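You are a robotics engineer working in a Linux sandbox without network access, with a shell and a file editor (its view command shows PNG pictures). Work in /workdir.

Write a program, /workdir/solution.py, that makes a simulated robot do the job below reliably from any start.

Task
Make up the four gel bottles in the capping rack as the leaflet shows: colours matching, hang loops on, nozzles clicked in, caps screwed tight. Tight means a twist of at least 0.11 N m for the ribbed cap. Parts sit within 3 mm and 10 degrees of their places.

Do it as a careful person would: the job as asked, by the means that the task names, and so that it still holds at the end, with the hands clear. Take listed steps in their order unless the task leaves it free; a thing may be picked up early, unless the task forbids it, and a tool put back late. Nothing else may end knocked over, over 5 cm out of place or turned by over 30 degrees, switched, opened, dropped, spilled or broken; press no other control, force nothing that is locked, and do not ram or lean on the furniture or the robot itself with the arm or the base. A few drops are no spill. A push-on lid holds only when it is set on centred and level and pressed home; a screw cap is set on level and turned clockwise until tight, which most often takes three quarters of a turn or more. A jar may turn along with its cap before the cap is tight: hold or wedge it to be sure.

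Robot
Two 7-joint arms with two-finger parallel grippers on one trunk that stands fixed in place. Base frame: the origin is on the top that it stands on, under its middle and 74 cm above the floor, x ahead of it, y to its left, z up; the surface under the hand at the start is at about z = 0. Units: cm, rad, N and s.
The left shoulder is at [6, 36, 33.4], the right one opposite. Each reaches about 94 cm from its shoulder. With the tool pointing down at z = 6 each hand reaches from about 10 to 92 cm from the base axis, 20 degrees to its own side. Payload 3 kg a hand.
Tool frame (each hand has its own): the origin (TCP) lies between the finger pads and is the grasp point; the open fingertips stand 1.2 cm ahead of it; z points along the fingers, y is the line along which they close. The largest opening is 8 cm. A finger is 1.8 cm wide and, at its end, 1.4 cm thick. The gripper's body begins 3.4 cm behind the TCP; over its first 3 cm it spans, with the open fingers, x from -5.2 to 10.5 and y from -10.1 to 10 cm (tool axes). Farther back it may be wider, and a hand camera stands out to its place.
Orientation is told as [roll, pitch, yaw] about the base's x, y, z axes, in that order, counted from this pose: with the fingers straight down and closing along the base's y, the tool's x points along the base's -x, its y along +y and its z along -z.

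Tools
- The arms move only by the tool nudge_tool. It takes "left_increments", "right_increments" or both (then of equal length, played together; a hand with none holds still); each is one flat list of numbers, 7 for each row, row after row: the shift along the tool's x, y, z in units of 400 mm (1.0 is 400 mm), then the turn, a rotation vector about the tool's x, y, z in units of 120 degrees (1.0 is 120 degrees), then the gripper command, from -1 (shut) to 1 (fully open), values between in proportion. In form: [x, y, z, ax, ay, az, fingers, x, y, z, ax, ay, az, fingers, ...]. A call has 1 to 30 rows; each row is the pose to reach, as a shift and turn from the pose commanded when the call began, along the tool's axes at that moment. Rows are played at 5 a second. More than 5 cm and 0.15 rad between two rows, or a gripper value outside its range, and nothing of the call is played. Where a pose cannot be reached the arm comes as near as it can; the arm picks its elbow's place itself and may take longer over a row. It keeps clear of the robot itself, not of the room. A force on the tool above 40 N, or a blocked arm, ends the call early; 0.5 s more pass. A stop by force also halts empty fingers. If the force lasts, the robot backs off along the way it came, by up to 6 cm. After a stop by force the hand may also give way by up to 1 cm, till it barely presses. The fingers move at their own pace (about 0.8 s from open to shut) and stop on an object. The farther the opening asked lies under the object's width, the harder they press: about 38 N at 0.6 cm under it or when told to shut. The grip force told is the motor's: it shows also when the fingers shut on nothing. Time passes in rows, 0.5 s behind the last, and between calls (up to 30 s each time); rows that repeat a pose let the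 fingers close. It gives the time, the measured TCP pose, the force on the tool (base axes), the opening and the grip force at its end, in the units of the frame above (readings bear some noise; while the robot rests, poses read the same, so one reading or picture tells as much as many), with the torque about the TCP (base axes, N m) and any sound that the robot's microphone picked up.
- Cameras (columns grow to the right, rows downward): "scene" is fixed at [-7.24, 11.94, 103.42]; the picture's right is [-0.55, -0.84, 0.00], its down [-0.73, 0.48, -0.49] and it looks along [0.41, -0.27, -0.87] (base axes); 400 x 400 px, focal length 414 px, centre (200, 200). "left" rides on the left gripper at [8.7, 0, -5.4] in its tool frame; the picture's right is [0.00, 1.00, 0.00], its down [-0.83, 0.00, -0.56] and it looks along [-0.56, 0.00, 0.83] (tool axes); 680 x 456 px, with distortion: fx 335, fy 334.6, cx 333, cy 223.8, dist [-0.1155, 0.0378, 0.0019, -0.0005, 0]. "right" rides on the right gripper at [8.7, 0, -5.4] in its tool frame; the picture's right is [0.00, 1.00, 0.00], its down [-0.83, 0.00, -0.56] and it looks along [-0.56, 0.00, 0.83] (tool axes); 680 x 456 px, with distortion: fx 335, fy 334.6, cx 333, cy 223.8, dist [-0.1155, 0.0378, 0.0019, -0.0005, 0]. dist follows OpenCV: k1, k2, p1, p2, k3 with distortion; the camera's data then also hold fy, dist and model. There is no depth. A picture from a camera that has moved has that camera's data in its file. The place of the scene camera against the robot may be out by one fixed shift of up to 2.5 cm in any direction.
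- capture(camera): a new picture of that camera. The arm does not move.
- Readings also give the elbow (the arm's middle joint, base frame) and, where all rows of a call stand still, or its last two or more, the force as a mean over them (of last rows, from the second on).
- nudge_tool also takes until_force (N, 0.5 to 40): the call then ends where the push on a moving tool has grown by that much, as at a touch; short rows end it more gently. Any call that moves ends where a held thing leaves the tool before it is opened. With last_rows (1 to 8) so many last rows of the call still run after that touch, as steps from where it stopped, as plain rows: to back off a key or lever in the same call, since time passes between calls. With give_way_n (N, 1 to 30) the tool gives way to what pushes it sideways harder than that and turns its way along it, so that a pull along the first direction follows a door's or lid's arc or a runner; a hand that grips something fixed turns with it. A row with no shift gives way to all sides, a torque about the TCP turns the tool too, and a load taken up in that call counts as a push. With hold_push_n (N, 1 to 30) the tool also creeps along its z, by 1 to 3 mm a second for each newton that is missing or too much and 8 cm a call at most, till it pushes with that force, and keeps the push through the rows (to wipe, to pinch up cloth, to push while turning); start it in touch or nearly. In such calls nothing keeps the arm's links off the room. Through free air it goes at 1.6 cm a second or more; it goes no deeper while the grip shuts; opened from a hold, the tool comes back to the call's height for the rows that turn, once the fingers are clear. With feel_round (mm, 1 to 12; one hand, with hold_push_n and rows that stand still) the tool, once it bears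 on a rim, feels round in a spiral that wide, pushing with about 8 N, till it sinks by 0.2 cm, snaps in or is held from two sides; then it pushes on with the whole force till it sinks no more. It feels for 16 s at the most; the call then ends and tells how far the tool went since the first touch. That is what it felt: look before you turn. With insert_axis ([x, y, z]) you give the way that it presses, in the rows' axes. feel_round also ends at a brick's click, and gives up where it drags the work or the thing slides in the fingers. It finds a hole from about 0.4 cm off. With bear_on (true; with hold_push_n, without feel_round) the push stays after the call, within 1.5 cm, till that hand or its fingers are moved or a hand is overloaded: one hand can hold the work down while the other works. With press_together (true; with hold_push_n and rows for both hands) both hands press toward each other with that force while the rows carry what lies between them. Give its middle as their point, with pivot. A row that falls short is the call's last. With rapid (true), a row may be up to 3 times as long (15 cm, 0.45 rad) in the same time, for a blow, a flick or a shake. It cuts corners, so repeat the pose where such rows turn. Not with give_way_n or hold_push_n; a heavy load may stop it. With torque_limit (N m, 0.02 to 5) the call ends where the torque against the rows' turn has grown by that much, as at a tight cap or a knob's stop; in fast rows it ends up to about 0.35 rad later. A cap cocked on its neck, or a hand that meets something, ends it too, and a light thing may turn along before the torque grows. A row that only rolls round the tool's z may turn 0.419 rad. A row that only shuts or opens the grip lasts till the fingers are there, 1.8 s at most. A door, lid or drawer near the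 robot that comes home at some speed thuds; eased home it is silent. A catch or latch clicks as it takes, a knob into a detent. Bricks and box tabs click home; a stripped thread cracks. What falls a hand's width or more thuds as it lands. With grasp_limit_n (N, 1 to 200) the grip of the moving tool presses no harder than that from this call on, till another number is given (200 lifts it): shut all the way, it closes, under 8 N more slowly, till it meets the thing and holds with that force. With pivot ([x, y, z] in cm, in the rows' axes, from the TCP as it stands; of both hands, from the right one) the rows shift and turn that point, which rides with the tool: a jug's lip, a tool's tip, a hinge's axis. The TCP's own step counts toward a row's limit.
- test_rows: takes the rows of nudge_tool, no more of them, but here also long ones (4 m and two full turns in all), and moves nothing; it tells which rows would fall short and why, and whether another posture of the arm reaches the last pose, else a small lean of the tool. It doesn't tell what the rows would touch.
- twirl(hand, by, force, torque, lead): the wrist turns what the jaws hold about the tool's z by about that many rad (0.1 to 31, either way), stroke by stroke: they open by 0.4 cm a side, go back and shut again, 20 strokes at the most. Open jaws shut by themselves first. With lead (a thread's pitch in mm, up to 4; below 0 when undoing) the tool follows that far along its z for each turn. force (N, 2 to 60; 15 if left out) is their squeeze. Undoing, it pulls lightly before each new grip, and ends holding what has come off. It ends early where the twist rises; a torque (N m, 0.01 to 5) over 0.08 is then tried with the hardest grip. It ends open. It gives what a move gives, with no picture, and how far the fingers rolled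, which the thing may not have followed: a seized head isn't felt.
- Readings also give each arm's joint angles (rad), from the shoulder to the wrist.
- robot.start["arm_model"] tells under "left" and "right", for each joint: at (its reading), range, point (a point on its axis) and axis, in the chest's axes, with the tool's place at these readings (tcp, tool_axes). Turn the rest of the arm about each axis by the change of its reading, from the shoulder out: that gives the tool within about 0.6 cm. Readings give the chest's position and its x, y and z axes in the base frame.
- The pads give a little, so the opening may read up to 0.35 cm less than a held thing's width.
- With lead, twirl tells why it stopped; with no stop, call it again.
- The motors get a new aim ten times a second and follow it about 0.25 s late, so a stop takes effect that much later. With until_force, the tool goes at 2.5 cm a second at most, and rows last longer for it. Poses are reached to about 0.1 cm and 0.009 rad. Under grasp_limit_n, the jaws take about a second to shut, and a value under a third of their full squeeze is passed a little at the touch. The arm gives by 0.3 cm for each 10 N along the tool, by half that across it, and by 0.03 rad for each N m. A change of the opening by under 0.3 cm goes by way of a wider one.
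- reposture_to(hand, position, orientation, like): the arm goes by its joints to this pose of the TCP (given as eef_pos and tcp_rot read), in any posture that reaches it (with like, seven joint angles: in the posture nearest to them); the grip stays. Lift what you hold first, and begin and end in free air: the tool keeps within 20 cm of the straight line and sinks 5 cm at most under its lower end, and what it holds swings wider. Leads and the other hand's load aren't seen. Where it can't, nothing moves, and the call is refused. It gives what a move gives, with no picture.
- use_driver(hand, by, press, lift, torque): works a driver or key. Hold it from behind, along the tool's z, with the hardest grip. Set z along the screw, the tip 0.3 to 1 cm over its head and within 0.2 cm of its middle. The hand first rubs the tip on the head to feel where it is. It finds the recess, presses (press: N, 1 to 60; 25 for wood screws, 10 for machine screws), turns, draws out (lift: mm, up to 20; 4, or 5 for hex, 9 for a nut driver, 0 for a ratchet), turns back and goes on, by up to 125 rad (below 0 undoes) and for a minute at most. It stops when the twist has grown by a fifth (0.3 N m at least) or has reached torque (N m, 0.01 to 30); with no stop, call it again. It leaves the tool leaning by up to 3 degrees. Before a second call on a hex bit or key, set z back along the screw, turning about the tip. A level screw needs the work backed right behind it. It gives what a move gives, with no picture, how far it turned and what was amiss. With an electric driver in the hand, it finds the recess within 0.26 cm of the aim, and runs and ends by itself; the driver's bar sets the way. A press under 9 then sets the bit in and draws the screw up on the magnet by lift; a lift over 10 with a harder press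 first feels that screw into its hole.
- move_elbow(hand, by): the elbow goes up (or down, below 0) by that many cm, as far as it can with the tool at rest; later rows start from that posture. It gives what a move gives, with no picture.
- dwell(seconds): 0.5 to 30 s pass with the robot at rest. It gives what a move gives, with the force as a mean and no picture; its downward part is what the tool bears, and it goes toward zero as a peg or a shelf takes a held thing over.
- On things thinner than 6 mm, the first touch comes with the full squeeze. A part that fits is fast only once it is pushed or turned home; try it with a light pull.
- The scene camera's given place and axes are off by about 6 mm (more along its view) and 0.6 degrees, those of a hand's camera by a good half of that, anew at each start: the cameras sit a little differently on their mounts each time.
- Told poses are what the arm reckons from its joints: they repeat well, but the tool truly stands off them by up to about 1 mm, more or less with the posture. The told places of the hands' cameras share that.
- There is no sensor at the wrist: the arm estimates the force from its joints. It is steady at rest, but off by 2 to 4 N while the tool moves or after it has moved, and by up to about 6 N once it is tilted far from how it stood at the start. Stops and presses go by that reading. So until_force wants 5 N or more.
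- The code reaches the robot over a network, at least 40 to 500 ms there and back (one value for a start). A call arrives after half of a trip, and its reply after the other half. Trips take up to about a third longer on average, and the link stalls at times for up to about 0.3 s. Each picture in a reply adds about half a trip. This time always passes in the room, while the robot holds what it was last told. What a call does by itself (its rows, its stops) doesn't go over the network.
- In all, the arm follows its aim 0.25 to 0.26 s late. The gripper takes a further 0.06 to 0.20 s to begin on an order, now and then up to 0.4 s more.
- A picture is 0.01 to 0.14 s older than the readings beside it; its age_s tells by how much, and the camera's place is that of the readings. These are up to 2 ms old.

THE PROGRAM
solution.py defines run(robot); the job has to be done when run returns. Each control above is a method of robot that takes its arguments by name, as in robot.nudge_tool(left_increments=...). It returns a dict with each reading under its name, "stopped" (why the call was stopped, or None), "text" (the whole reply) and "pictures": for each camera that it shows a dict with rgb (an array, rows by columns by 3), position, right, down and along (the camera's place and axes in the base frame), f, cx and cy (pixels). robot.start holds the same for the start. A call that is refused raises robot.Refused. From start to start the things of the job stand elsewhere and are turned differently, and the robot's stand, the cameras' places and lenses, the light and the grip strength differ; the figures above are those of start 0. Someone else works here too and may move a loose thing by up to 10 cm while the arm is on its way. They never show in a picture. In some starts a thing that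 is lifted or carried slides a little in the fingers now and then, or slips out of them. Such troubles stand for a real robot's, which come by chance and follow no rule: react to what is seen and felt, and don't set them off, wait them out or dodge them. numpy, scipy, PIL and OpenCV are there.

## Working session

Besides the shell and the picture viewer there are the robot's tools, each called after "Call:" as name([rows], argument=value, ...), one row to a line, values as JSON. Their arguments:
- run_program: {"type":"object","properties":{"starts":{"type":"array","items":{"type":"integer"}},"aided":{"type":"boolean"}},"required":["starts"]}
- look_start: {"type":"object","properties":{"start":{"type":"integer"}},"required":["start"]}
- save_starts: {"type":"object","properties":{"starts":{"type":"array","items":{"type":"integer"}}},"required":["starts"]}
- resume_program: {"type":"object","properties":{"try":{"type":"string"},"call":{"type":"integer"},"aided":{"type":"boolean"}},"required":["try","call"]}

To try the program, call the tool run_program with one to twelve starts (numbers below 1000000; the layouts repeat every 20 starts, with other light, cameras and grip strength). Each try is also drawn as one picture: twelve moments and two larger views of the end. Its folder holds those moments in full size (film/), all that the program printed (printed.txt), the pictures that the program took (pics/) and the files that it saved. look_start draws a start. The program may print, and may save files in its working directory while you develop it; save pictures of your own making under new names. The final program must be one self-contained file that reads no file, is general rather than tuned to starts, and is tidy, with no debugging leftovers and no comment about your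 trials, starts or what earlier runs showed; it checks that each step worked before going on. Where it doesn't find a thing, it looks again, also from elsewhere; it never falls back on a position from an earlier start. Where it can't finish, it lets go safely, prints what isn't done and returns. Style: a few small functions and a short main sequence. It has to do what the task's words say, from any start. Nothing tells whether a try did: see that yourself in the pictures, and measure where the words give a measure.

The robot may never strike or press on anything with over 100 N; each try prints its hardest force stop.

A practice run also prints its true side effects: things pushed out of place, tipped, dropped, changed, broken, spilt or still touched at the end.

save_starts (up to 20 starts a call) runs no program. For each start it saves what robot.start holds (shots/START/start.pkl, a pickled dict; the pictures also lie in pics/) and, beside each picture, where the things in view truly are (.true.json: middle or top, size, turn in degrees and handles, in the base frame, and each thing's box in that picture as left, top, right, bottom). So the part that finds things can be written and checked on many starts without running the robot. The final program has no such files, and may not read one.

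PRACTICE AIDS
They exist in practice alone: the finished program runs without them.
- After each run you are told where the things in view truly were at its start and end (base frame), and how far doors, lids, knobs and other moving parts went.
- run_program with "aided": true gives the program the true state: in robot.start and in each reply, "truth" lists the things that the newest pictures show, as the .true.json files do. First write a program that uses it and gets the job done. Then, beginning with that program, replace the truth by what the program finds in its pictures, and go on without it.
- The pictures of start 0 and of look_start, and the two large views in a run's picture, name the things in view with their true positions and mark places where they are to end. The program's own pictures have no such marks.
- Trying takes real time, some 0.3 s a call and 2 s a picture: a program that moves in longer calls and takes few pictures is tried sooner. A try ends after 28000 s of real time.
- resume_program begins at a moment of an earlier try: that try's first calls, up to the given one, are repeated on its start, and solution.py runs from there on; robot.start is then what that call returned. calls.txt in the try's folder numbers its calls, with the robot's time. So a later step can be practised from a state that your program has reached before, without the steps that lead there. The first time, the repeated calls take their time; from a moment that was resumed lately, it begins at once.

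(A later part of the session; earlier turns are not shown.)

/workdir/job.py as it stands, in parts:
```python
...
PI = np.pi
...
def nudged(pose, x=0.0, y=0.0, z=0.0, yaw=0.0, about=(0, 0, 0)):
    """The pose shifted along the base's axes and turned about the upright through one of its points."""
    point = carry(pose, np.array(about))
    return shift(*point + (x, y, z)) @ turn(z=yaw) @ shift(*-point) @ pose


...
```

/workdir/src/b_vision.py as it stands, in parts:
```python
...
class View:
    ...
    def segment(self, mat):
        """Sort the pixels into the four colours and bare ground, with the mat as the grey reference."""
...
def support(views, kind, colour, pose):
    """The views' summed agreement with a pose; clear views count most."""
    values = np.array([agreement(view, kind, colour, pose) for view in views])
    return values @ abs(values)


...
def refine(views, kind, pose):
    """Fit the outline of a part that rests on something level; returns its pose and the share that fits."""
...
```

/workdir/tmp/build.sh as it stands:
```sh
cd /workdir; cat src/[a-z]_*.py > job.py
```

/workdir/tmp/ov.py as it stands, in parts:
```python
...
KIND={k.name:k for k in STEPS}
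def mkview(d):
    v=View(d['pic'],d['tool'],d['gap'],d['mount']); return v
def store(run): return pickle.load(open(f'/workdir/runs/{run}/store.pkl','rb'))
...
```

```bash
cd /workdir; cat src/e_job.py
```

```text
# ---------------------------------------------------------------- finding things

def racked_bodies(bench):
    return [body for part in bench.parts if part.done for body in part.bodies()]


def of_the_mat(bench, view):
    """The view, segmented, without the rack and what stands in it."""
    rack = carry(bench.arms[0].rack, corners((-3.7, -13.8, MAT_Z - RACK_Z), (3.7, 13.8, 0)))
    return view.without([rack] + racked_bodies(bench)).segment(bench.mat)


def rests(bench, kind):
    """The ways in which a part may rest on the mat; after a mishap it may lie on its side."""
    sides = {BOTTLE: [turn(x=PI / 2), turn(y=PI / 2)], LOOP: []}.get(kind, [turn(y=PI / 2)]) if bench.upset else []
    return [shift(z=PEG_Z)] * (kind is LOOP) + [kind.resting(way, MAT_Z) for way in [np.eye(4)] + sides]


def sightings(bench, part, views, near=None):
    """For each way of resting, the support and pose of the part's best match apart from the other parts."""
    others = [other for other in bench.parts if other is not part and other.pose is not None]
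    taken = np.array([body.mean(0)[:2] for other in others for body in other.bodies()]).reshape(-1, 2)
    alike = [body for other in others if other.colour == part.colour for body in other.bodies()]
    views = [view.without(alike) for view in views]

    def allowed(pose):
        place = carry(pose, part.kind.middle)[:2]
        return np.all(abs(place - bench.mat[:2, 3]) < np.add(MAT_SIZE, 3) / 2) and \
            np.all(norm(taken - place, axis=1) > 1.2) and (near is None or norm(place - near[:2]) < 2.5)

    return [locate(views, part.kind, part.colour, rest, allowed) for rest in rests(bench, part.kind)]


def update(bench, views):
    """Bring the places of the loose parts up to date with these views, the best match first."""
    for colour in HUES:
        doubtful = []
        for part in bench.parts:
            if part.colour == colour and not part.done:
                here = -1 if part.pose is None else support(views, part.kind, colour, part.pose)
                part.pose = None if here < -.1 else part.pose
                doubtful += [part] * int(here < .1)
        while doubtful:
            value, pose, part = best((*best(sightings(bench, part, views)), part) for part in doubtful)
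            if value < .25:
                break
            if part.pose is None or value > .5 or norm((pose - part.pose)[:3, 3]) < 3:
                part.pose, part.unsure = pose, bench.upset
            doubtful.remove(part)


def from_above(x, y):
    """The tool pose from which the camera looks straight down on a place."""
    return shift(x, y, 41) @ turn(y=CAMERA_LEAN) @ TOOL_DOWN @ shift(*-CAMERA_AT)


def calibrate(bench, arm, rack):
    """Find how this arm's camera sits and where it sees the rack; returns the views taken."""
    views, obstacles = [], bench.obstacles(arm)
    for x, y, z, yaw in ((0, -6, 17, 0), (2, 0, 12, .7), (2, 0, 17, 1.6), (0, 6, 14, PI)):
        poses = [nudged(rack @ shift(x, (y - away) * arm.sign, z - RACK_Z), yaw=-yaw * arm.sign) @ TOOL_DOWN
                 for away in (0, 4, 8, 12)]
        bench.travel(arm, next((pose for pose in poses if bench.reaches(arm, pose, obstacles)), poses[-1]))
        views.append(arm.look())
    arm.rack, arm.mount, share = fit_mount(views, rack)
    if share < .6:
        raise Trouble(f'the {arm.side} camera does not see the rack clearly')
    return views


def read_patches(bench, rack, views):
    """Which pocket has which colour; returns the rack's pose with the patches on its -x side."""
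    views = [view.without([]).segment(bench.mat) for view in views]
    pockets = {}
    for y in POCKETS_Y:
        patch = carry(rack, corners((PATCH_X - .3, y - 1, 0), (PATCH_X + .3, y + 1, 0)))[None]
        votes = {colour: sum(view.sample(np.float32(view.colours[colour]), view.project(patch)).sum() for view in views)
                 for colour in HUES}
        pockets[max(votes, key=votes.get)] = y
    if len(pockets) < len(POCKETS_Y):
        raise Trouble('the colour patches of the rack cannot be told apart')
    return pockets


def get_bearings(bench):
    """Find the mat, the rack and the parts, and calibrate both cameras."""
    right, left = bench.arms
    bench.engage(right)
    views = []
    for y in (-24, 4):
        bench.travel(right, from_above(37, y))
        views.append(right.look())
    rack = find_rectangle(views, RACK_SIZE, RACK_Z, 1, np.arange(-.6, .61, .1))
    bench.mat = find_rectangle(views, MAT_SIZE, MAT_Z, -1, [0])
    if rack is None or bench.mat is None:
        raise Trouble('the rack on its mat is not in view')
    rack = nudged(fit_rack(views, rack, (6, 4, 2))[0])
    rack[2, 3] = RACK_Z
    close = calibrate(bench, right, rack)
    for view in views:
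        view.remount(right.mount)
    bench.mat = find_rectangle(views, MAT_SIZE, MAT_Z, -1, [0])
    bench.pockets = read_patches(bench, right.rack, views + close)
    close += calibrate(bench, bench.engage(left), right.rack)
    for y in (8, 28):
        bench.travel(left, from_above(*bench.mat[:2, 3] + (3, y)))
        views.append(left.look())
    views = [of_the_mat(bench, view) for view in views]
    update(bench, views)
    search(bench, bench.parts, views)


def lookouts(bench):
    """Tool poses from which to search the mat: over the hand, from above, then lower and from both sides."""
    x, y = bench.mat[:2, 3]
    yield from_above(*bench.active.tool[:2, 3])
    yield from (from_above(x + 3, y + along) for along in (0, 25, -25))
    for along, yaw in product((27, 9, -9, -27), (0, PI)):
        yield shift(x + 3 - 6 * np.cos(yaw), y + along, 24) @ turn(z=yaw) @ TOOL_DOWN


def look_from(bench, tool):
    """A view of the mat from this pose, taken by either arm, or None."""
    for arm in (bench.active, bench.other(bench.active)):
        obstacles = bench.obstacles_when_engaged(arm, ())
        if bench.reaches(arm, tool, obstacles) and bench.hand_clearance(tool, arm.gap, obstacles) > .8:
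            with suppress(Trouble):
                bench.travel(bench.engage(arm), tool)
                return of_the_mat(bench, arm.look())
    return None


def search(bench, parts, views=()):
    """Look from one place after another until these parts are found."""
    views = list(views)
    for tool in lookouts(bench):
        if all(part.pose is not None for part in parts):
            return
        if view := look_from(bench, tool):
            views.append(view)
            update(bench, views)


def examine(bench, part):
    """Look at a part closely from several sides to tell how it rests."""
    views = []
    for side in (0, PI / 2, PI, -PI / 2):
        place, axis = carry(part.pose, part.kind.middle), part.pose[:3, 2]
        yaw = side + (0 if abs(axis[2]) > .5 else np.arctan2(axis[1], axis[0]))
        tool = shift(*place[:2], carry(part.pose, part.kind.points)[:, 2].max() + 5) @ turn(z=yaw) @ TOOL_DOWN
        if view := look_from(bench, tool) or look_from(bench, nudged(tool, z=7)):
            views.append(view)
            fits = [refine(views, part.kind, pose) for value, pose in sightings(bench, part, views, place) if value > 0]
            _, part.pose = best((share + support(views, part.kind, part.colour, pose) / len(views), pose)
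                                for pose, share in fits)
            if part.pose is None:
                return
    if part.kind is CAP and hollowness(views, part.pose) > 0:
        part.pose = part.pose @ shift(z=CAP.height) @ turn(y=PI)
    part.unsure = False


# ---------------------------------------------------------------- handling a part

def vantage(bench, plan):
    """A pose like the grasp, but higher and aside, so that the camera looks steeply down on the part."""
    part, obstacles = plan.part, bench.obstacles(plan.arm)
    tool = at_height(part.pose @ plan.grasp, HOVER_Z + .5)
    for slant in (.22, .34):
        slant = max(slant, lean_of(tool))
        camera, ray = carry(tool, CAMERA_AT), tool[:3, :3] @ (-np.sin(slant), 0, np.cos(slant))
        offset = carry(part.pose, part.kind.middle) - camera
        pose = nudged(tool, *offset - ray * offset[2] / ray[2])
        if bench.reaches(plan.arm, pose, obstacles) and bench.hand_clearance(pose, plan.arm.gap, obstacles) > .8:
            return pose
    return tool


def still_there(bench, plan, views):
    """Take a look; returns whether the part is about where it was thought, with room for the fingers."""
    part, expected = plan.part, plan.part.pose
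    views.append(of_the_mat(bench, plan.arm.look()))
    update(bench, views[-1:])
    return part.pose is not None and not part.unsure and np.all(abs(part.pose - expected)[:3, 3] < (1.5, 1.5, .1)) and \
        bench.descent_clearance(part.pose @ plan.grasp, plan.width, bench.obstacles(plan.arm, [part])) > 0


def sight(bench, plan):
    """Measure the part's pose from above and come down close over it; returns whether the plan still holds."""
    arm, part, views = plan.arm, plan.part, []
    arm.open(plan.width + FINGER_PLAY)
    bench.travel(arm, vantage(bench, plan))
    if not still_there(bench, plan, views):
        return False
    pose, share = refine(views, part.kind, part.pose)
    if share < .4 or agreement(views[0], part.kind, part.colour, pose) < .25:
        part.pose = None
        raise Trouble(f'the {part} does not look as expected')
    part.pose = pose
    arm.move(at_height(pose @ plan.grasp, HOVER_Z))
    arm.move(at_height(pose @ plan.grasp, carry(pose, part.kind.points)[:, 2].max() + 2.3))
    return still_there(bench, plan, views) and norm((part.pose - pose)[:3, 3]) < .01


def grip(plan, tool):
    """Go down over the part with open fingers and shut them on it."""
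    arm = plan.arm
    if arm.touch(tool, step=.5) and arm.distance(tool) > .3:
        raise Trouble(f'the fingers met something on the way to the {plan.part}')
    arm.shut()
    if abs(arm.gap - plan.width + .1) > .35:
        raise Trouble(f'the fingers did not close on the {plan.part}')


def lift(arm):
    arm.rise_to(arm.tool[2, 3] + HOVER_Z - carry(arm.tool, arm.load)[:, 2].min())


def release(plan):
    plan.arm.open(plan.width + FINGER_PLAY)
    plan.arm.rise_to(HOVER_Z + 2)


def pick_up(bench, plan):
    arm, part = plan.arm, plan.part
    grip(plan, part.pose @ plan.grasp)
    if part.pose[2, 3] > MAT_Z + .4 and part.kind is LOOP:
        bench.pegs.append(part.pose)
    held = inv(arm.tool) @ part.pose
    plan.grasp = plan.held = inv(shift(y=-held[1, 3]) @ held)
    part.pose, arm.load = None, carry(inv(plan.held), part.kind.points)
    lift(arm)


def set_down(bench, plan):
    """Leave the held part at its goal on the mat."""
    bench.travel(plan.arm, at_height(plan.goal, HOVER_Z) @ plan.held)
    if not plan.arm.touch(nudged(plan.goal, z=1.5) @ plan.held, step=.5):
        plan.arm.touch(nudged(plan.goal, z=-.4) @ plan.held, force=6)
    release(plan)
    plan.part.moves += 1
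    plan.part.pose = plan.goal if plan.goal[2, 2] > .999 else None


def regard(bench, plan):
    """Look how the part sits in the fingers now."""
    arm, part = plan.arm, plan.part
    if abs(arm.gap - plan.width + .1) > .3:
        raise Trouble(f'the {part} has rolled over in the fingers')
    if part.kind is not BOTTLE:
        view = arm.look().segment(bench.mat)
        pose, share = fit_held(view, part.kind, part.colour, view.tool @ inv(plan.grasp))
        if share > .3:
            plan.held = inv(pose) @ view.tool
    if abs(lean_of(plan.held) - lean_of(plan.grasp)) > .15:
        raise Trouble(f'the {part} has tipped in the fingers')


def way_in(plan, home):
    """The part's poses from above its place on; a loop is hooked over the neck aslant, then laid level."""
    kind = plan.part.kind
    if kind is not LOOP:
        return [at_height(home, kind.entry_z + z) for z in (1, .25)]
    hinge = np.r_[(home @ plan.held)[:2, 1], 0] * np.sign(plan.tilt)
    low_side = np.cross(hinge, (0, 0, 1))
    edge = home[:3, 3] + .87 * low_side
    return [shift(*edge + out * low_side + (0, 0, kind.entry_z - kind.home_z + z)) @
            turn(*hinge * tilt) @ shift(*-edge) @ home
            for tilt, out, z in ((HOOK_TILT, .4, .8), (HOOK_TILT, .4, -.33), (HOOK_TILT, -.25, -.33),
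                                 (0, -.2, -.45), (0, 0, -.7))]


def press_in(arm, tool):
    """Push a nozzle, harder each time, till it clicks."""
    for force in (12, 20):
        if not arm.clicked:
            arm.touch(nudged(tool, z=-.5 - force / 30), force, step=.1)


def try_home(bench, plan, home):
    """One guarded try at putting the held part in this pose; returns whether it went in."""
    arm, kind = plan.arm, plan.part.kind
    first, *further = way_in(plan, home)
    arm.rise_to((first @ plan.held)[2, 3] - .3)
    arm.move(first @ plan.held)
    regard(bench, plan)
    gap = arm.gap
    if any(arm.touch(pose @ plan.held) for pose in further):
        return False
    arm.touch(nudged(home, z=-.5) @ plan.held, force=7, step=.15 if kind is NOZZLE else .25)
    inside = (arm.tool - home @ plan.held)[2, 3] < kind.slack and abs(arm.gap - gap) < .12
    if inside and kind is NOZZLE:
        press_in(arm, home @ plan.held)
    return inside or arm.clicked and kind is NOZZLE


def insert(bench, plan):
    """Bring the held part into its place, feeling round for it if need be."""
    arm, part = plan.arm, plan.part
    part.sent = plan
    bench.travel(arm, at_height(plan.goal, HOVER_Z) @ plan.held)
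    view = arm.look().without(racked_bodies(bench) + [carry(arm.tool, arm.load)])
    rack, share = fit_rack([view], arm.rack)
    home = (rack @ inv(arm.rack) if share > .5 else np.eye(4)) @ plan.goal
    across = (home @ plan.held)[:2, 1]
    spiral = ((0, 0), (1, 0), (-1, 0), (0, 1), (0, -1), (2, 0), (-2, 0), (1, 1), (-1, -1), (1, -1), (-1, 1))
    for x, y in spiral[:5 if part.kind is BOTTLE else None]:
        pose = nudged(home, *.14 * (x * across[::-1] * (1, -1) + y * across))
        if try_home(bench, plan, pose):
            plan.goal, plan.clicked = pose, arm.clicked
            return release(plan)
    raise Trouble(f'the {part} does not go home')


def seen_at_home(bench, plan):
    """A view that shows the part in its place, or None."""
    arm, part = plan.arm, plan.part
    for z in (HOVER_Z + 2, HOVER_Z + 5):
        tool = at_height(plan.goal @ plan.grasp, z)
        if arm.distance(tool) > 1:
            bench.travel(arm, tool)
        view = arm.look().segment(bench.mat)
        if agreement(view, part.kind, part.colour, plan.goal) > part.kind.least:
            return view
    return None


def straighten(bench, plan, view):
    """Turn a loop on its neck till its eye points the right way."""
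    arm, grasp = plan.arm, shift(z=1.25 - LOOP.grip_z) @ plan.grasp
    for _ in range(3):
        pose, share = refine([view], LOOP, plan.goal)
        off = yaw_of(inv(plan.goal) @ pose)
        if share < .3 or abs(off) < .07:
            return
        arm.move(at_height(nudged(plan.goal, yaw=off) @ grasp, HOVER_Z))
        grip(plan, nudged(plan.goal, yaw=off) @ grasp)
        arm.play(plan.goal @ grasp)
        release(plan)
        view = arm.look()


def tighten(bench, plan):
    """Screw a cap down; one that jams too high is taken off again."""
    arm, part = plan.arm, plan.part
    tool = nudged(plan.goal, z=CAP.grip_z) @ turn(z=yaw_of(plan.grasp) + PI) @ TOOL_DOWN
    arm.move(at_height(tool, HOVER_Z + 1))
    grip(plan, tool)
    if not any('torque' in arm.twirl(16, torque=.2) for _ in range(3)):
        raise Trouble(f'the {part} does not get tight')
    pose, share = fit_held(arm.look().segment(bench.mat), CAP, part.colour, at_height(plan.goal, TIGHT_Z))
    if share > .4 and pose[2, 3] > TIGHT_Z + .35:
        arm.twirl(-16)
        plan.held = inv(plan.goal) @ at_height(arm.tool, tool[2, 3])
        arm.load = carry(inv(plan.held), CAP.points)
        raise Trouble(f'the {part} jams before it is down')
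    plan.goal = at_height(plan.goal, TIGHT_Z)
    release(plan)


def finish(bench, plan):
    """If the part is seen in its place, do what it still needs there."""
    arm, part = bench.engage(plan.arm), plan.part
    arm.open(plan.width + FINGER_PLAY)
    view = seen_at_home(bench, plan)
    if view is None:
        return
    if part.kind is LOOP:
        straighten(bench, plan, view)
    elif part.kind is CAP:
        tighten(bench, plan)
    elif part.kind is NOZZLE and not plan.clicked:
        grip(plan, nudged(plan.goal, z=.2) @ plan.grasp)
        press_in(arm, plan.goal @ plan.grasp)
        release(plan)
    part.pose, part.done = plan.goal, True


def transfer(bench, plan):
    """Take a part to its goal, unless it turns out to have been moved."""
    bench.engage(plan.arm)
    if sight(bench, plan):
        pick_up(bench, plan)
        (insert if plan.homing else set_down)(bench, plan)
    plan.arm.rise_to(HOVER_Z)


def empty_hand(bench, plan):
    """Set down what the hand still holds, and get clear."""
    arm, part = plan.arm, plan.part
    if arm.load is not None and arm.gap > .5:
        lift(arm)
        aside = Plan(part, arm, plan.held, plan.width, 0, homing=False, held=plan.held)
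        obstacles = bench.obstacles(arm)
        if bench.find_goal(aside, bench.set_downs(part, bench.free_places(part), plan.held, obstacles), obstacles):
            set_down(bench, aside)
    release(plan)


def attempt(action, bench, plan):
    """Carry out an action; after a mishap the hand is emptied and the part is left for another try."""
    for action in (action, empty_hand, empty_hand, empty_hand):
        try:
            return action(bench, plan)
        except Trouble as trouble:
            print(f'Trouble with the {plan.part}: {trouble}')
            plan.part.failures.append(plan)
            bench.upset = plan.part.unsure = True
    raise Trouble(f'the {plan.arm.side} hand cannot be freed')


# ---------------------------------------------------------------- the job

def clear_the_rack(bench):
    """Move aside the parts that stand so near the rack that the bottles would shut them in."""
    for part in bench.parts * 3:
        if part.pose is not None and part.kind is not BOTTLE and abs(part.pose - bench.active.rack)[0, 3] < 12 and \
                bench.gets_hemmed_in(part) and (plan := bench.plan(part, homing=False)):
            attempt(transfer, bench, plan)


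def find(bench, parts):
    """Make sure of where and how these parts rest."""
    for _ in range(3):
        search(bench, parts)
        unsure = [part for part in parts if part.unsure and part.pose is not None]
        for part in unsure:
            examine(bench, part)
        if all(part.pose is not None for part in unsure):
            return


def do_step(bench, kind):
    """Bring the four parts of one kind home."""
    parts = [part for part in bench.parts if part.kind is kind]
    for _ in range(24):
        for part in parts:
            if part.pose is None and part.sent:
                attempt(finish, bench, part.sent)
        parts = [part for part in parts if not part.done]
        if not parts:
            return
        find(bench, parts)
        attempt(transfer, bench, bench.choose(parts))
    raise Trouble(f'not every {kind.name} is in its place')


def run(robot):
    bench = Bench(robot)
    try:
        get_bearings(bench)
        clear_the_rack(bench)
        for kind in STEPS:
            do_step(bench, kind)
    except Trouble as trouble:
        print('Giving up:', trouble)
    for arm in bench.arms:
        with suppress(Trouble):
            bench.park(arm)
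    print('Not done:', ', '.join(str(part) for part in bench.parts if not part.done) or 'nothing')
```

```bash
cd /workdir; cat dropx.py; echo ------; cat solution.py; echo ------; cat tmp/devsol.py; echo -----; cat dev.py; echo -----; cat devtrace.py; echo ----; cat tmp/ove.py; cat tmp/ed.py; cat tmp/ov.py
```

```text
"""Experiment: lay parts on their side and let the job's code stand them up again."""
import numpy as np
def install(job,px,log):
    from job import shift,turn,nudged,TOOL_DOWN,PI,norm,Trouble
    rng=np.random.default_rng(int(abs(px.start['left_eef_pos'][0])*1000))
    def state(part,at):
        px.capture(camera='scene')
        ts=[t for t in px.truth if 'centre' in t and part.kind.name.split()[-1] in t['name'] and 'rack' not in t['name']]
        t=min(ts,key=lambda t:norm(np.array(t['centre'][:2])-at[:2])); return t['centre'],t['tilt']
    def lay(b,part):
        old=b.grasps
        b.grasps=lambda p:[(c,g,w) for c,g,w in old(p) if abs(job.lean_of(g)+.3)<.01]
        plan=b.plan(part,False); del b.grasps
        if not plan: return False
        arm=b.engage(plan.arm)
        if not job.sight(b,plan): arm.rise_to(12); return False
        job.pick_up(b,plan); ob=b.obstacles(arm)
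        for _ in range(30):
            tool=shift(*plan.goal[:2,3],4.5+2*(part.kind is job.BOTTLE))@turn(z=rng.uniform(0,2*PI))@turn(y=1.05)@TOOL_DOWN
            if b.reaches(arm,tool,ob) and b.descent_clearance(tool,4,ob)>.5: break
        else: tool=job.at_height(tool,9)
        b.travel(arm,job.at_height(tool,15)); arm.move(tool); part.hint=(tool@job.inv(plan.held))[:3,2]
        job.release(plan); b.upset=True; return True
    def run(robot):
        b=job.Bench(robot); job.get_bearings(b)
        order=[p for p in b.parts if p.kind is job.CAP][:2]+[p for p in b.parts if p.kind is job.NOZZLE][:3]
        real=job.hollowness; fake=[1]
        def holl(v,p):
            h=real(v,p); job.print(f'   hollow {h:.2f}')
            return -h if fake and fake.pop() else h
        job.hollowness=holl
        for part in order:
            try:
                if part.pose is None or not lay(b,part): continue
                out=f'{part}: laid {state(part,b.active.tool[:3,3])}'
                for k in range(6):
                    job.find(b,[part])
                    if part.pose is None: out+=' LOST'; break
                    out+=f' seen zz {part.pose[2,2]:.0f}'
                    if job.upright(part.pose): break
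                    pl=b.choose([part]); job.attempt(job.transfer,b,pl); part.hint=None
                    out+=f' -> {"" if pl.part is part else pl.part} {state(part,b.active.tool[:3,3])}'
                job.print(out)
            except Trouble as e:
                job.print('trouble',part,e); b.active.open(4); b.active.rise_to(14)
    job.run=run
------
import sys; sys.path.insert(0,'/workdir')
import importlib, job, dev, devtrace, dropx
def run(robot):
    for m in (job,dev,devtrace,dropx): importlib.reload(m)
    class T:
        @staticmethod
        def install(job,px): devtrace.print=dev.print; devtrace.install(job,px); dropx.install(job,px,None)
    dev.main(job, T, robot)
------
import sys; sys.path.insert(0,'/workdir')
import importlib, job, dev, devtrace
def run(robot):
    importlib.reload(job); importlib.reload(dev); importlib.reload(devtrace)
    dev.main(job, devtrace, robot)
-----
"""Development harness: logging proxy around the robot and tracing of job functions."""
import sys, time, pickle, traceback, functools
import numpy as np
np.set_printoptions(precision=2, suppress=True, linewidth=200)
class Proxy:
    def __init__(s, robot):
        s._r=robot; s.start=robot.start; s.Refused=robot.Refused; s.n=0; s.t=0; s.truth=robot.start.get('truth'); s.pics=0
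    def __getattr__(s, name):
        f=getattr(s._r,name)
        def g(**kw):
            s.n+=1
            try: r=f(**kw)
            except s.Refused as e:
                print(f'  #{s.n} {name} REFUSED {e}'); raise
            s.t=r.get('time',s.t)
            if r.get('truth') is not None: s.truth=r['truth']
            if name=='capture':
                print(f'  #{s.n} capture {kw["camera"]}'); return r
            h=kw.get('hand') or ('left' if 'left_increments' in kw else 'right')
            ex={k:v for k,v in kw.items() if k not in('hand','left_increments','right_increments','position','orientation','like')}
            txt=r.get('text',''); heard=[l for l in txt.split('\n') if 'heard' in l or 'leant' in l]
            if h+'_eef_pos' in r:
                print(f'  #{s.n} t{s.t:.1f} {name[:6]} {h[0]} {r[h+"_eef_pos"]} rot{r[h+"_tcp_rot"]} F{r[h+"_force"]} gap {r[h+"_finger_gap"]} {ex or ""} {"STOP "+r["stopped"][:90] if r["stopped"] else ""} {heard or ""}')
            return r
        return g
def trace(job,name,fmt,owner=None):
    owner=owner or job; f=getattr(owner,name)
    @functools.wraps(f)
    def g(*a,**k):
        t=time.process_time(); r=f(*a,**k)
        m=fmt(r,*a,**k)
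        if m: print(f'{name} ({time.process_time()-t:.1f}s): {m}')
        return r
    setattr(owner,name,g)
def P(job,pose):
    if pose is None: return 'None'
    return f'{pose[:3,3]} yaw {np.degrees(job.yaw_of(pose)):.1f} zz {pose[2,2]:.3f}'
def near(px,pose,kind=None):
    if not px.truth or pose is None: return ''
    ts=[t for t in px.truth if 'centre' in t and (kind is None or kind.name.split()[-1] in t['name'])]
    if not ts: return ''
    t=min(ts,key=lambda t:np.linalg.norm(np.array(t['centre'][:2])-pose[:2,3]))
    return f' | true {t["centre"]} yaw {t.get("yaw")} tilt {t.get("tilt")}'
def main(job,devtrace,robot):
    import builtins
    log=open('log.txt','w',buffering=1); real=builtins.print
    def lp(*a,**k): real(*a,**k,file=log)
    def both(*a,**k): real(*a,**k); lp(*a,**k)
    globals()['print']=lp; devtrace.print=lp; job.print=both
    px=Proxy(robot); px.store=[]; devtrace.install(job,px)
    try: job.run(px)
    except Exception:
        lp(traceback.format_exc()); real(traceback.format_exc()[-600:])
    finally: pickle.dump(px.store,open('store.pkl','wb'))
-----
from dev import *
def install(job,px):
    p=lambda x:P(job,x)
    trace(job,'refine',lambda r,views,kind,pose:f'{kind.name} {p(r[0])} share {r[1]:.2f}'+near(px,r[0],kind))
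    trace(job,'fit_rack',lambda r,views,rack,*a:f'{p(r[0])} d{(r[0]-rack)[:3,3]} share {r[1]:.2f}')
    trace(job,'fit_mount',lambda r,*a:f'{p(r[0])} mount {r[1][:3]} {np.degrees(r[1][3:])} share {r[2]:.2f}')
    def fh(r,view,kind,colour,pose):
        d=job.inv(pose)@r[0]
        return f'{kind.name} d {d[:3,3]} rot {np.degrees(job.turn_of(d)).round()} share {r[1]:.2f} pose {p(r[0])}'+near(px,r[0],kind)
    trace(job,'fit_held',fh)
    oldplay=job.Arm.play
    def play(s,tool,*a,**k):
        try: return oldplay(s,tool,*a,**k)
        finally: print(f'      lag {(s.tool-tool)[:3,3]}')
    job.Arm.play=play
    trace(job,'twirl',lambda r,s,by,**k:'TWIRL '+' '.join(l for l in s.reply['text'].split('\n') if 'roll' in l)[:200],job.Arm)
    oldup=job.update
    def update(bench,views):
        was=[q.pose for q in bench.parts]; t=time.process_time(); oldup(bench,views)
        for q,w in zip(bench.parts,was):
            if q.pose is not w: print(f'update ({time.process_time()-t:.1f}s): {q} {p(q.pose)}'+near(px,q.pose,q.kind))
    job.update=update
    oldex=job.examine
    def examine(bench,part):
        k=len(px.store); t=time.process_time(); oldex(bench,part)
        print(f'examine ({time.process_time()-t:.1f}s): {part} {p(part.pose)}'+('' if part.pose is None else f' axis {part.pose[:3,2]}')+near(px,part.pose,part.kind))
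        px.store.append(('examine',px.n,dict(kind=part.kind.name,colour=part.colour,pose=part.pose,mat=bench.mat,views=[d for a,_,d in px.store[k:] if a=='view'],hint=getattr(part,'hint',None))))
    job.examine=examine
    trace(job,'choose',lambda r,bench,parts:f'=== {r.part} {r.arm.side} cost {r.cost:.1f} lean {np.degrees(job.lean_of(r.part.pose@r.grasp)):.0f} homing {r.homing} tilt {r.tilt:.2f}',job.Bench)
    trace(job,'sight',lambda r,bench,plan:f'{plan.part} {r}')
    trace(job,'try_home',lambda r,bench,plan,home:f'{plan.part} {r} short {(plan.arm.tool-home@plan.held)[2,3]:.2f} at {p(home)}'+near(px,home,plan.part.kind))
    trace(job,'seen_at_home',lambda r,bench,plan:f'{plan.part} '+('NO' if r is None else f'{job.agreement(r,plan.part.kind,plan.part.colour,plan.goal):.2f}')+near(px,plan.goal,plan.part.kind))
    def vd(v): return dict(pic=v.pic,tool=v.tool,camera=v.camera,gap=v.gap,mount=v.mount,truth=v.truth,n=v.n)
    old=job.View.__init__
    def init(s,picture,tool,gap,mount):
        old(s,picture,tool,gap,mount); s.pic=picture; s.gap=gap; s.mount=mount; s.truth=px.truth; s.n=px.n
        px.store.append(('view',px.n,vd(s)))
    job.View.__init__=init
    def keep(name,fn):
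        f=getattr(job,name)
        def g(*a,**k):
            r=f(*a,**k); px.store.append((name,px.n,fn(r,*a,**k))); return r
        setattr(job,name,g)
    keep('fit_held',lambda r,view,kind,colour,pose:dict(view=vd(view),kind=kind.name,colour=colour,pose=pose,r=r))
    keep('try_home',lambda r,bench,plan,home:dict(ok=r,kind=plan.part.kind.name,home=home,goal=plan.goal,grasp=plan.grasp,held=plan.held,side=plan.arm.side,tilt=plan.tilt))
    keep('refine',lambda r,views,kind,pose:dict(view=vd(views[0]),kind=kind.name,pose=pose,r=r))
    keep('seen_at_home',lambda r,bench,plan:dict(view=r and vd(r),kind=plan.part.kind.name,colour=plan.part.colour,pose=plan.goal))
    px.vd=vd
----
from ov import *
import glob
ims=[]
for run in sorted(glob.glob('/workdir/runs/'+sys.argv[1]+'*')):
  run=run.split('/')[-1]
  for name,n,d in store(run):
    if name=='examine' and sys.argv[2] in d['kind'] and d['pose'] is not None:
        k=KIND[d['kind']]; row=[]
        for vd in d['views']:
            v=mkview(vd); mid=carry(d['pose'],k.middle)
            row.append(crop(v,mid,60,2,[(carry(d['pose'],np.array([[0,0,k.height]])),(0,0,255))],f'{run[-2:]} {n} h{0 if d["hint"] is None else d["hint"]@d["pose"][:3,2]:.1f}'))
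        ims+=row+[np.zeros_like(row[0])]*(4-len(row))
grid(ims[:28],4,'a.png')
def sub(path, old, new, count=1):
    s=open(path).read(); assert s.count(old)>=1, (path, old[:50]); open(path,'w').write(s.replace(old,new,count))
def between(path, a, b, new):
    s=open(path).read(); i=s.index(a); j=s.index(b,i) if b else len(s); open(path,'w').write(s[:i]+new+s[j:])
S,V,A,B,E=['/workdir/src/'+n+'.py' for n in ('a_shapes','b_vision','c_arm','d_bench','e_job')]
import sys,pickle; sys.path.insert(0,'/workdir')
from job import *
np.set_printoptions(precision=2,suppress=True,linewidth=200)
KIND={k.name:k for k in STEPS}
def mkview(d):
    v=View(d['pic'],d['tool'],d['gap'],d['mount']); return v
def store(run): return pickle.load(open(f'/workdir/runs/{run}/store.pkl','rb'))
def crop(v,centre,half=70,scale=3,draw=(),label='',gain=None):
    c=v.project(np.array(centre)); x0,y0=int(c[0]-half),int(c[1]-half)
    M=np.array([[scale,0,-x0*scale+(scale-1)/2],[0,scale,-y0*scale+(scale-1)/2]],float)
    im=v.image if gain is None else np.clip(v.image*gain,0,255)
    im=cv2.warpAffine(im.astype(np.uint8)[:,:,::-1].copy(),M,(2*half*scale,2*half*scale),flags=cv2.INTER_CUBIC)
    for pts,col in draw:
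        for p in v.project(pts):
            cv2.circle(im,tuple(np.round((M@np.r_[p,1])*4).astype(int)),3,col,-1,cv2.LINE_AA,2)
    cv2.putText(im,label,(3,14),0,.45,(255,255,0),1)
    return im
def grid(ims,n,name):
    h,w=ims[0].shape[:2]; ims=ims+[np.zeros_like(ims[0])]*(-len(ims)%n)
    cv2.imwrite(name,np.vstack([np.hstack(ims[i:i+n]) for i in range(0,len(ims),n)]))
if __name__=='__main__':
    ims=[]
    for name,n,d in store(sys.argv[1]):
        if name=='in_hand' and sys.argv[2] in d['kind']:
            v=mkview(d['view']); k=KIND[d['kind']]; pose=v.tool@inv(d['grasp'])
            ims.append(crop(v,carry(pose,np.vstack(k.solids).mean(0)),int(sys.argv[3]),int(sys.argv[4]),[(carry(pose,part_edges(k,v,pose)[0])[::2],(0,0,255))],f'{n} {d["colour"]}'))
    grid(ims,4,'a.png')
```

```bash
cd /workdir; cp solution.py tmp/expsol.py; cp tmp/devsol.py solution.py; sh tmp/build.sh; ls runs | tail -8; cat > tmp/tex.py <<'EOF'
from ov import *
import glob,time
for run in sorted(glob.glob('/workdir/runs/'+sys.argv[1]+'*')):
  run=run.split('/')[-1]
  for name,n,d in store(run):
    if name=='examine' and d['pose'] is not None:
        k=KIND[d['kind']]; views=[mkview(v).segment(d['mat']) for v in d['views']]
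        pose=d['pose']
        flip=nudged(pose,yaw=PI,about=k.middle)
        out=[]
        for p in (pose,flip):
            q,share=refine(views,k,p)
            out.append(f'share {share:.2f} sup {support(views,k,d["colour"],q)/len(views):.2f} h {0 if d["hint"] is None else d["hint"]@q[:3,2]:.1f} zz {q[2,2]:.0f}')
        print(run,n,d['kind'],len(views),' | '.join(out))
EOF
cd tmp; python3 tex.py 026
```

```text
024_start9
025_start0
025_start1
025_start15
025_start3
026_start0
026_start16
026_start7
026_start0 55 cap 4 share 0.67 sup 0.76 h -1.0 zz 0 | share 0.63 sup 0.76 h 1.0 zz 0
026_start0 137 cap 3 share 0.68 sup 0.76 h -1.0 zz 0 | share 0.64 sup 0.75 h 1.0 zz 0
026_start0 182 nozzle 4 share 0.35 sup 0.63 h -0.9 zz 0 | share 0.76 sup 0.86 h 1.0 zz 0
026_start0 262 bottle 4 share 0.55 sup 0.51 h 1.0 zz 0 | share 0.40 sup 0.13 h -1.0 zz 0
026_start16 52 cap 4 share 0.69 sup 0.80 h -1.0 zz 0 | share 0.65 sup 0.79 h 1.0 zz 0
026_start16 172 nozzle 4 share 0.88 sup 0.87 h 1.0 zz 0 | share 0.58 sup 0.48 h -1.0 zz 0
026_start16 211 bottle 4 share 0.63 sup 0.48 h 1.0 zz 0 | share 0.40 sup 0.14 h -1.0 zz 0
026_start16 234 bottle 4 share 0.74 sup 0.47 h 0.0 zz 1 | share 0.74 sup 0.47 h 0.0 zz 1
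026_start7 51 cap 4 share 0.54 sup 0.77 h -1.0 zz 0 | share 0.62 sup 0.77 h 1.0 zz 0
026_start7 135 cap 4 share 0.67 sup 0.83 h 1.0 zz 0 | share 0.67 sup 0.82 h -1.0 zz 0
026_start7 163 cap 4 share 0.47 sup 0.79 h 0.0 zz 1 | share 0.47 sup 0.79 h 0.0 zz 1
026_start7 193 nozzle 4 share 0.51 sup 0.81 h 1.0 zz 0 | share 0.39 sup 0.60 h -1.0 zz 0
026_start7 273 bottle 4 share 0.58 sup 0.45 h 1.0 zz 0 | share 0.38 sup 0.11 h -1.0 zz 0
026_start7 301 bottle 4 share 0.55 sup 0.32 h 0.0 zz 1 | share 0.55 sup 0.32 h 0.0 zz 1
```

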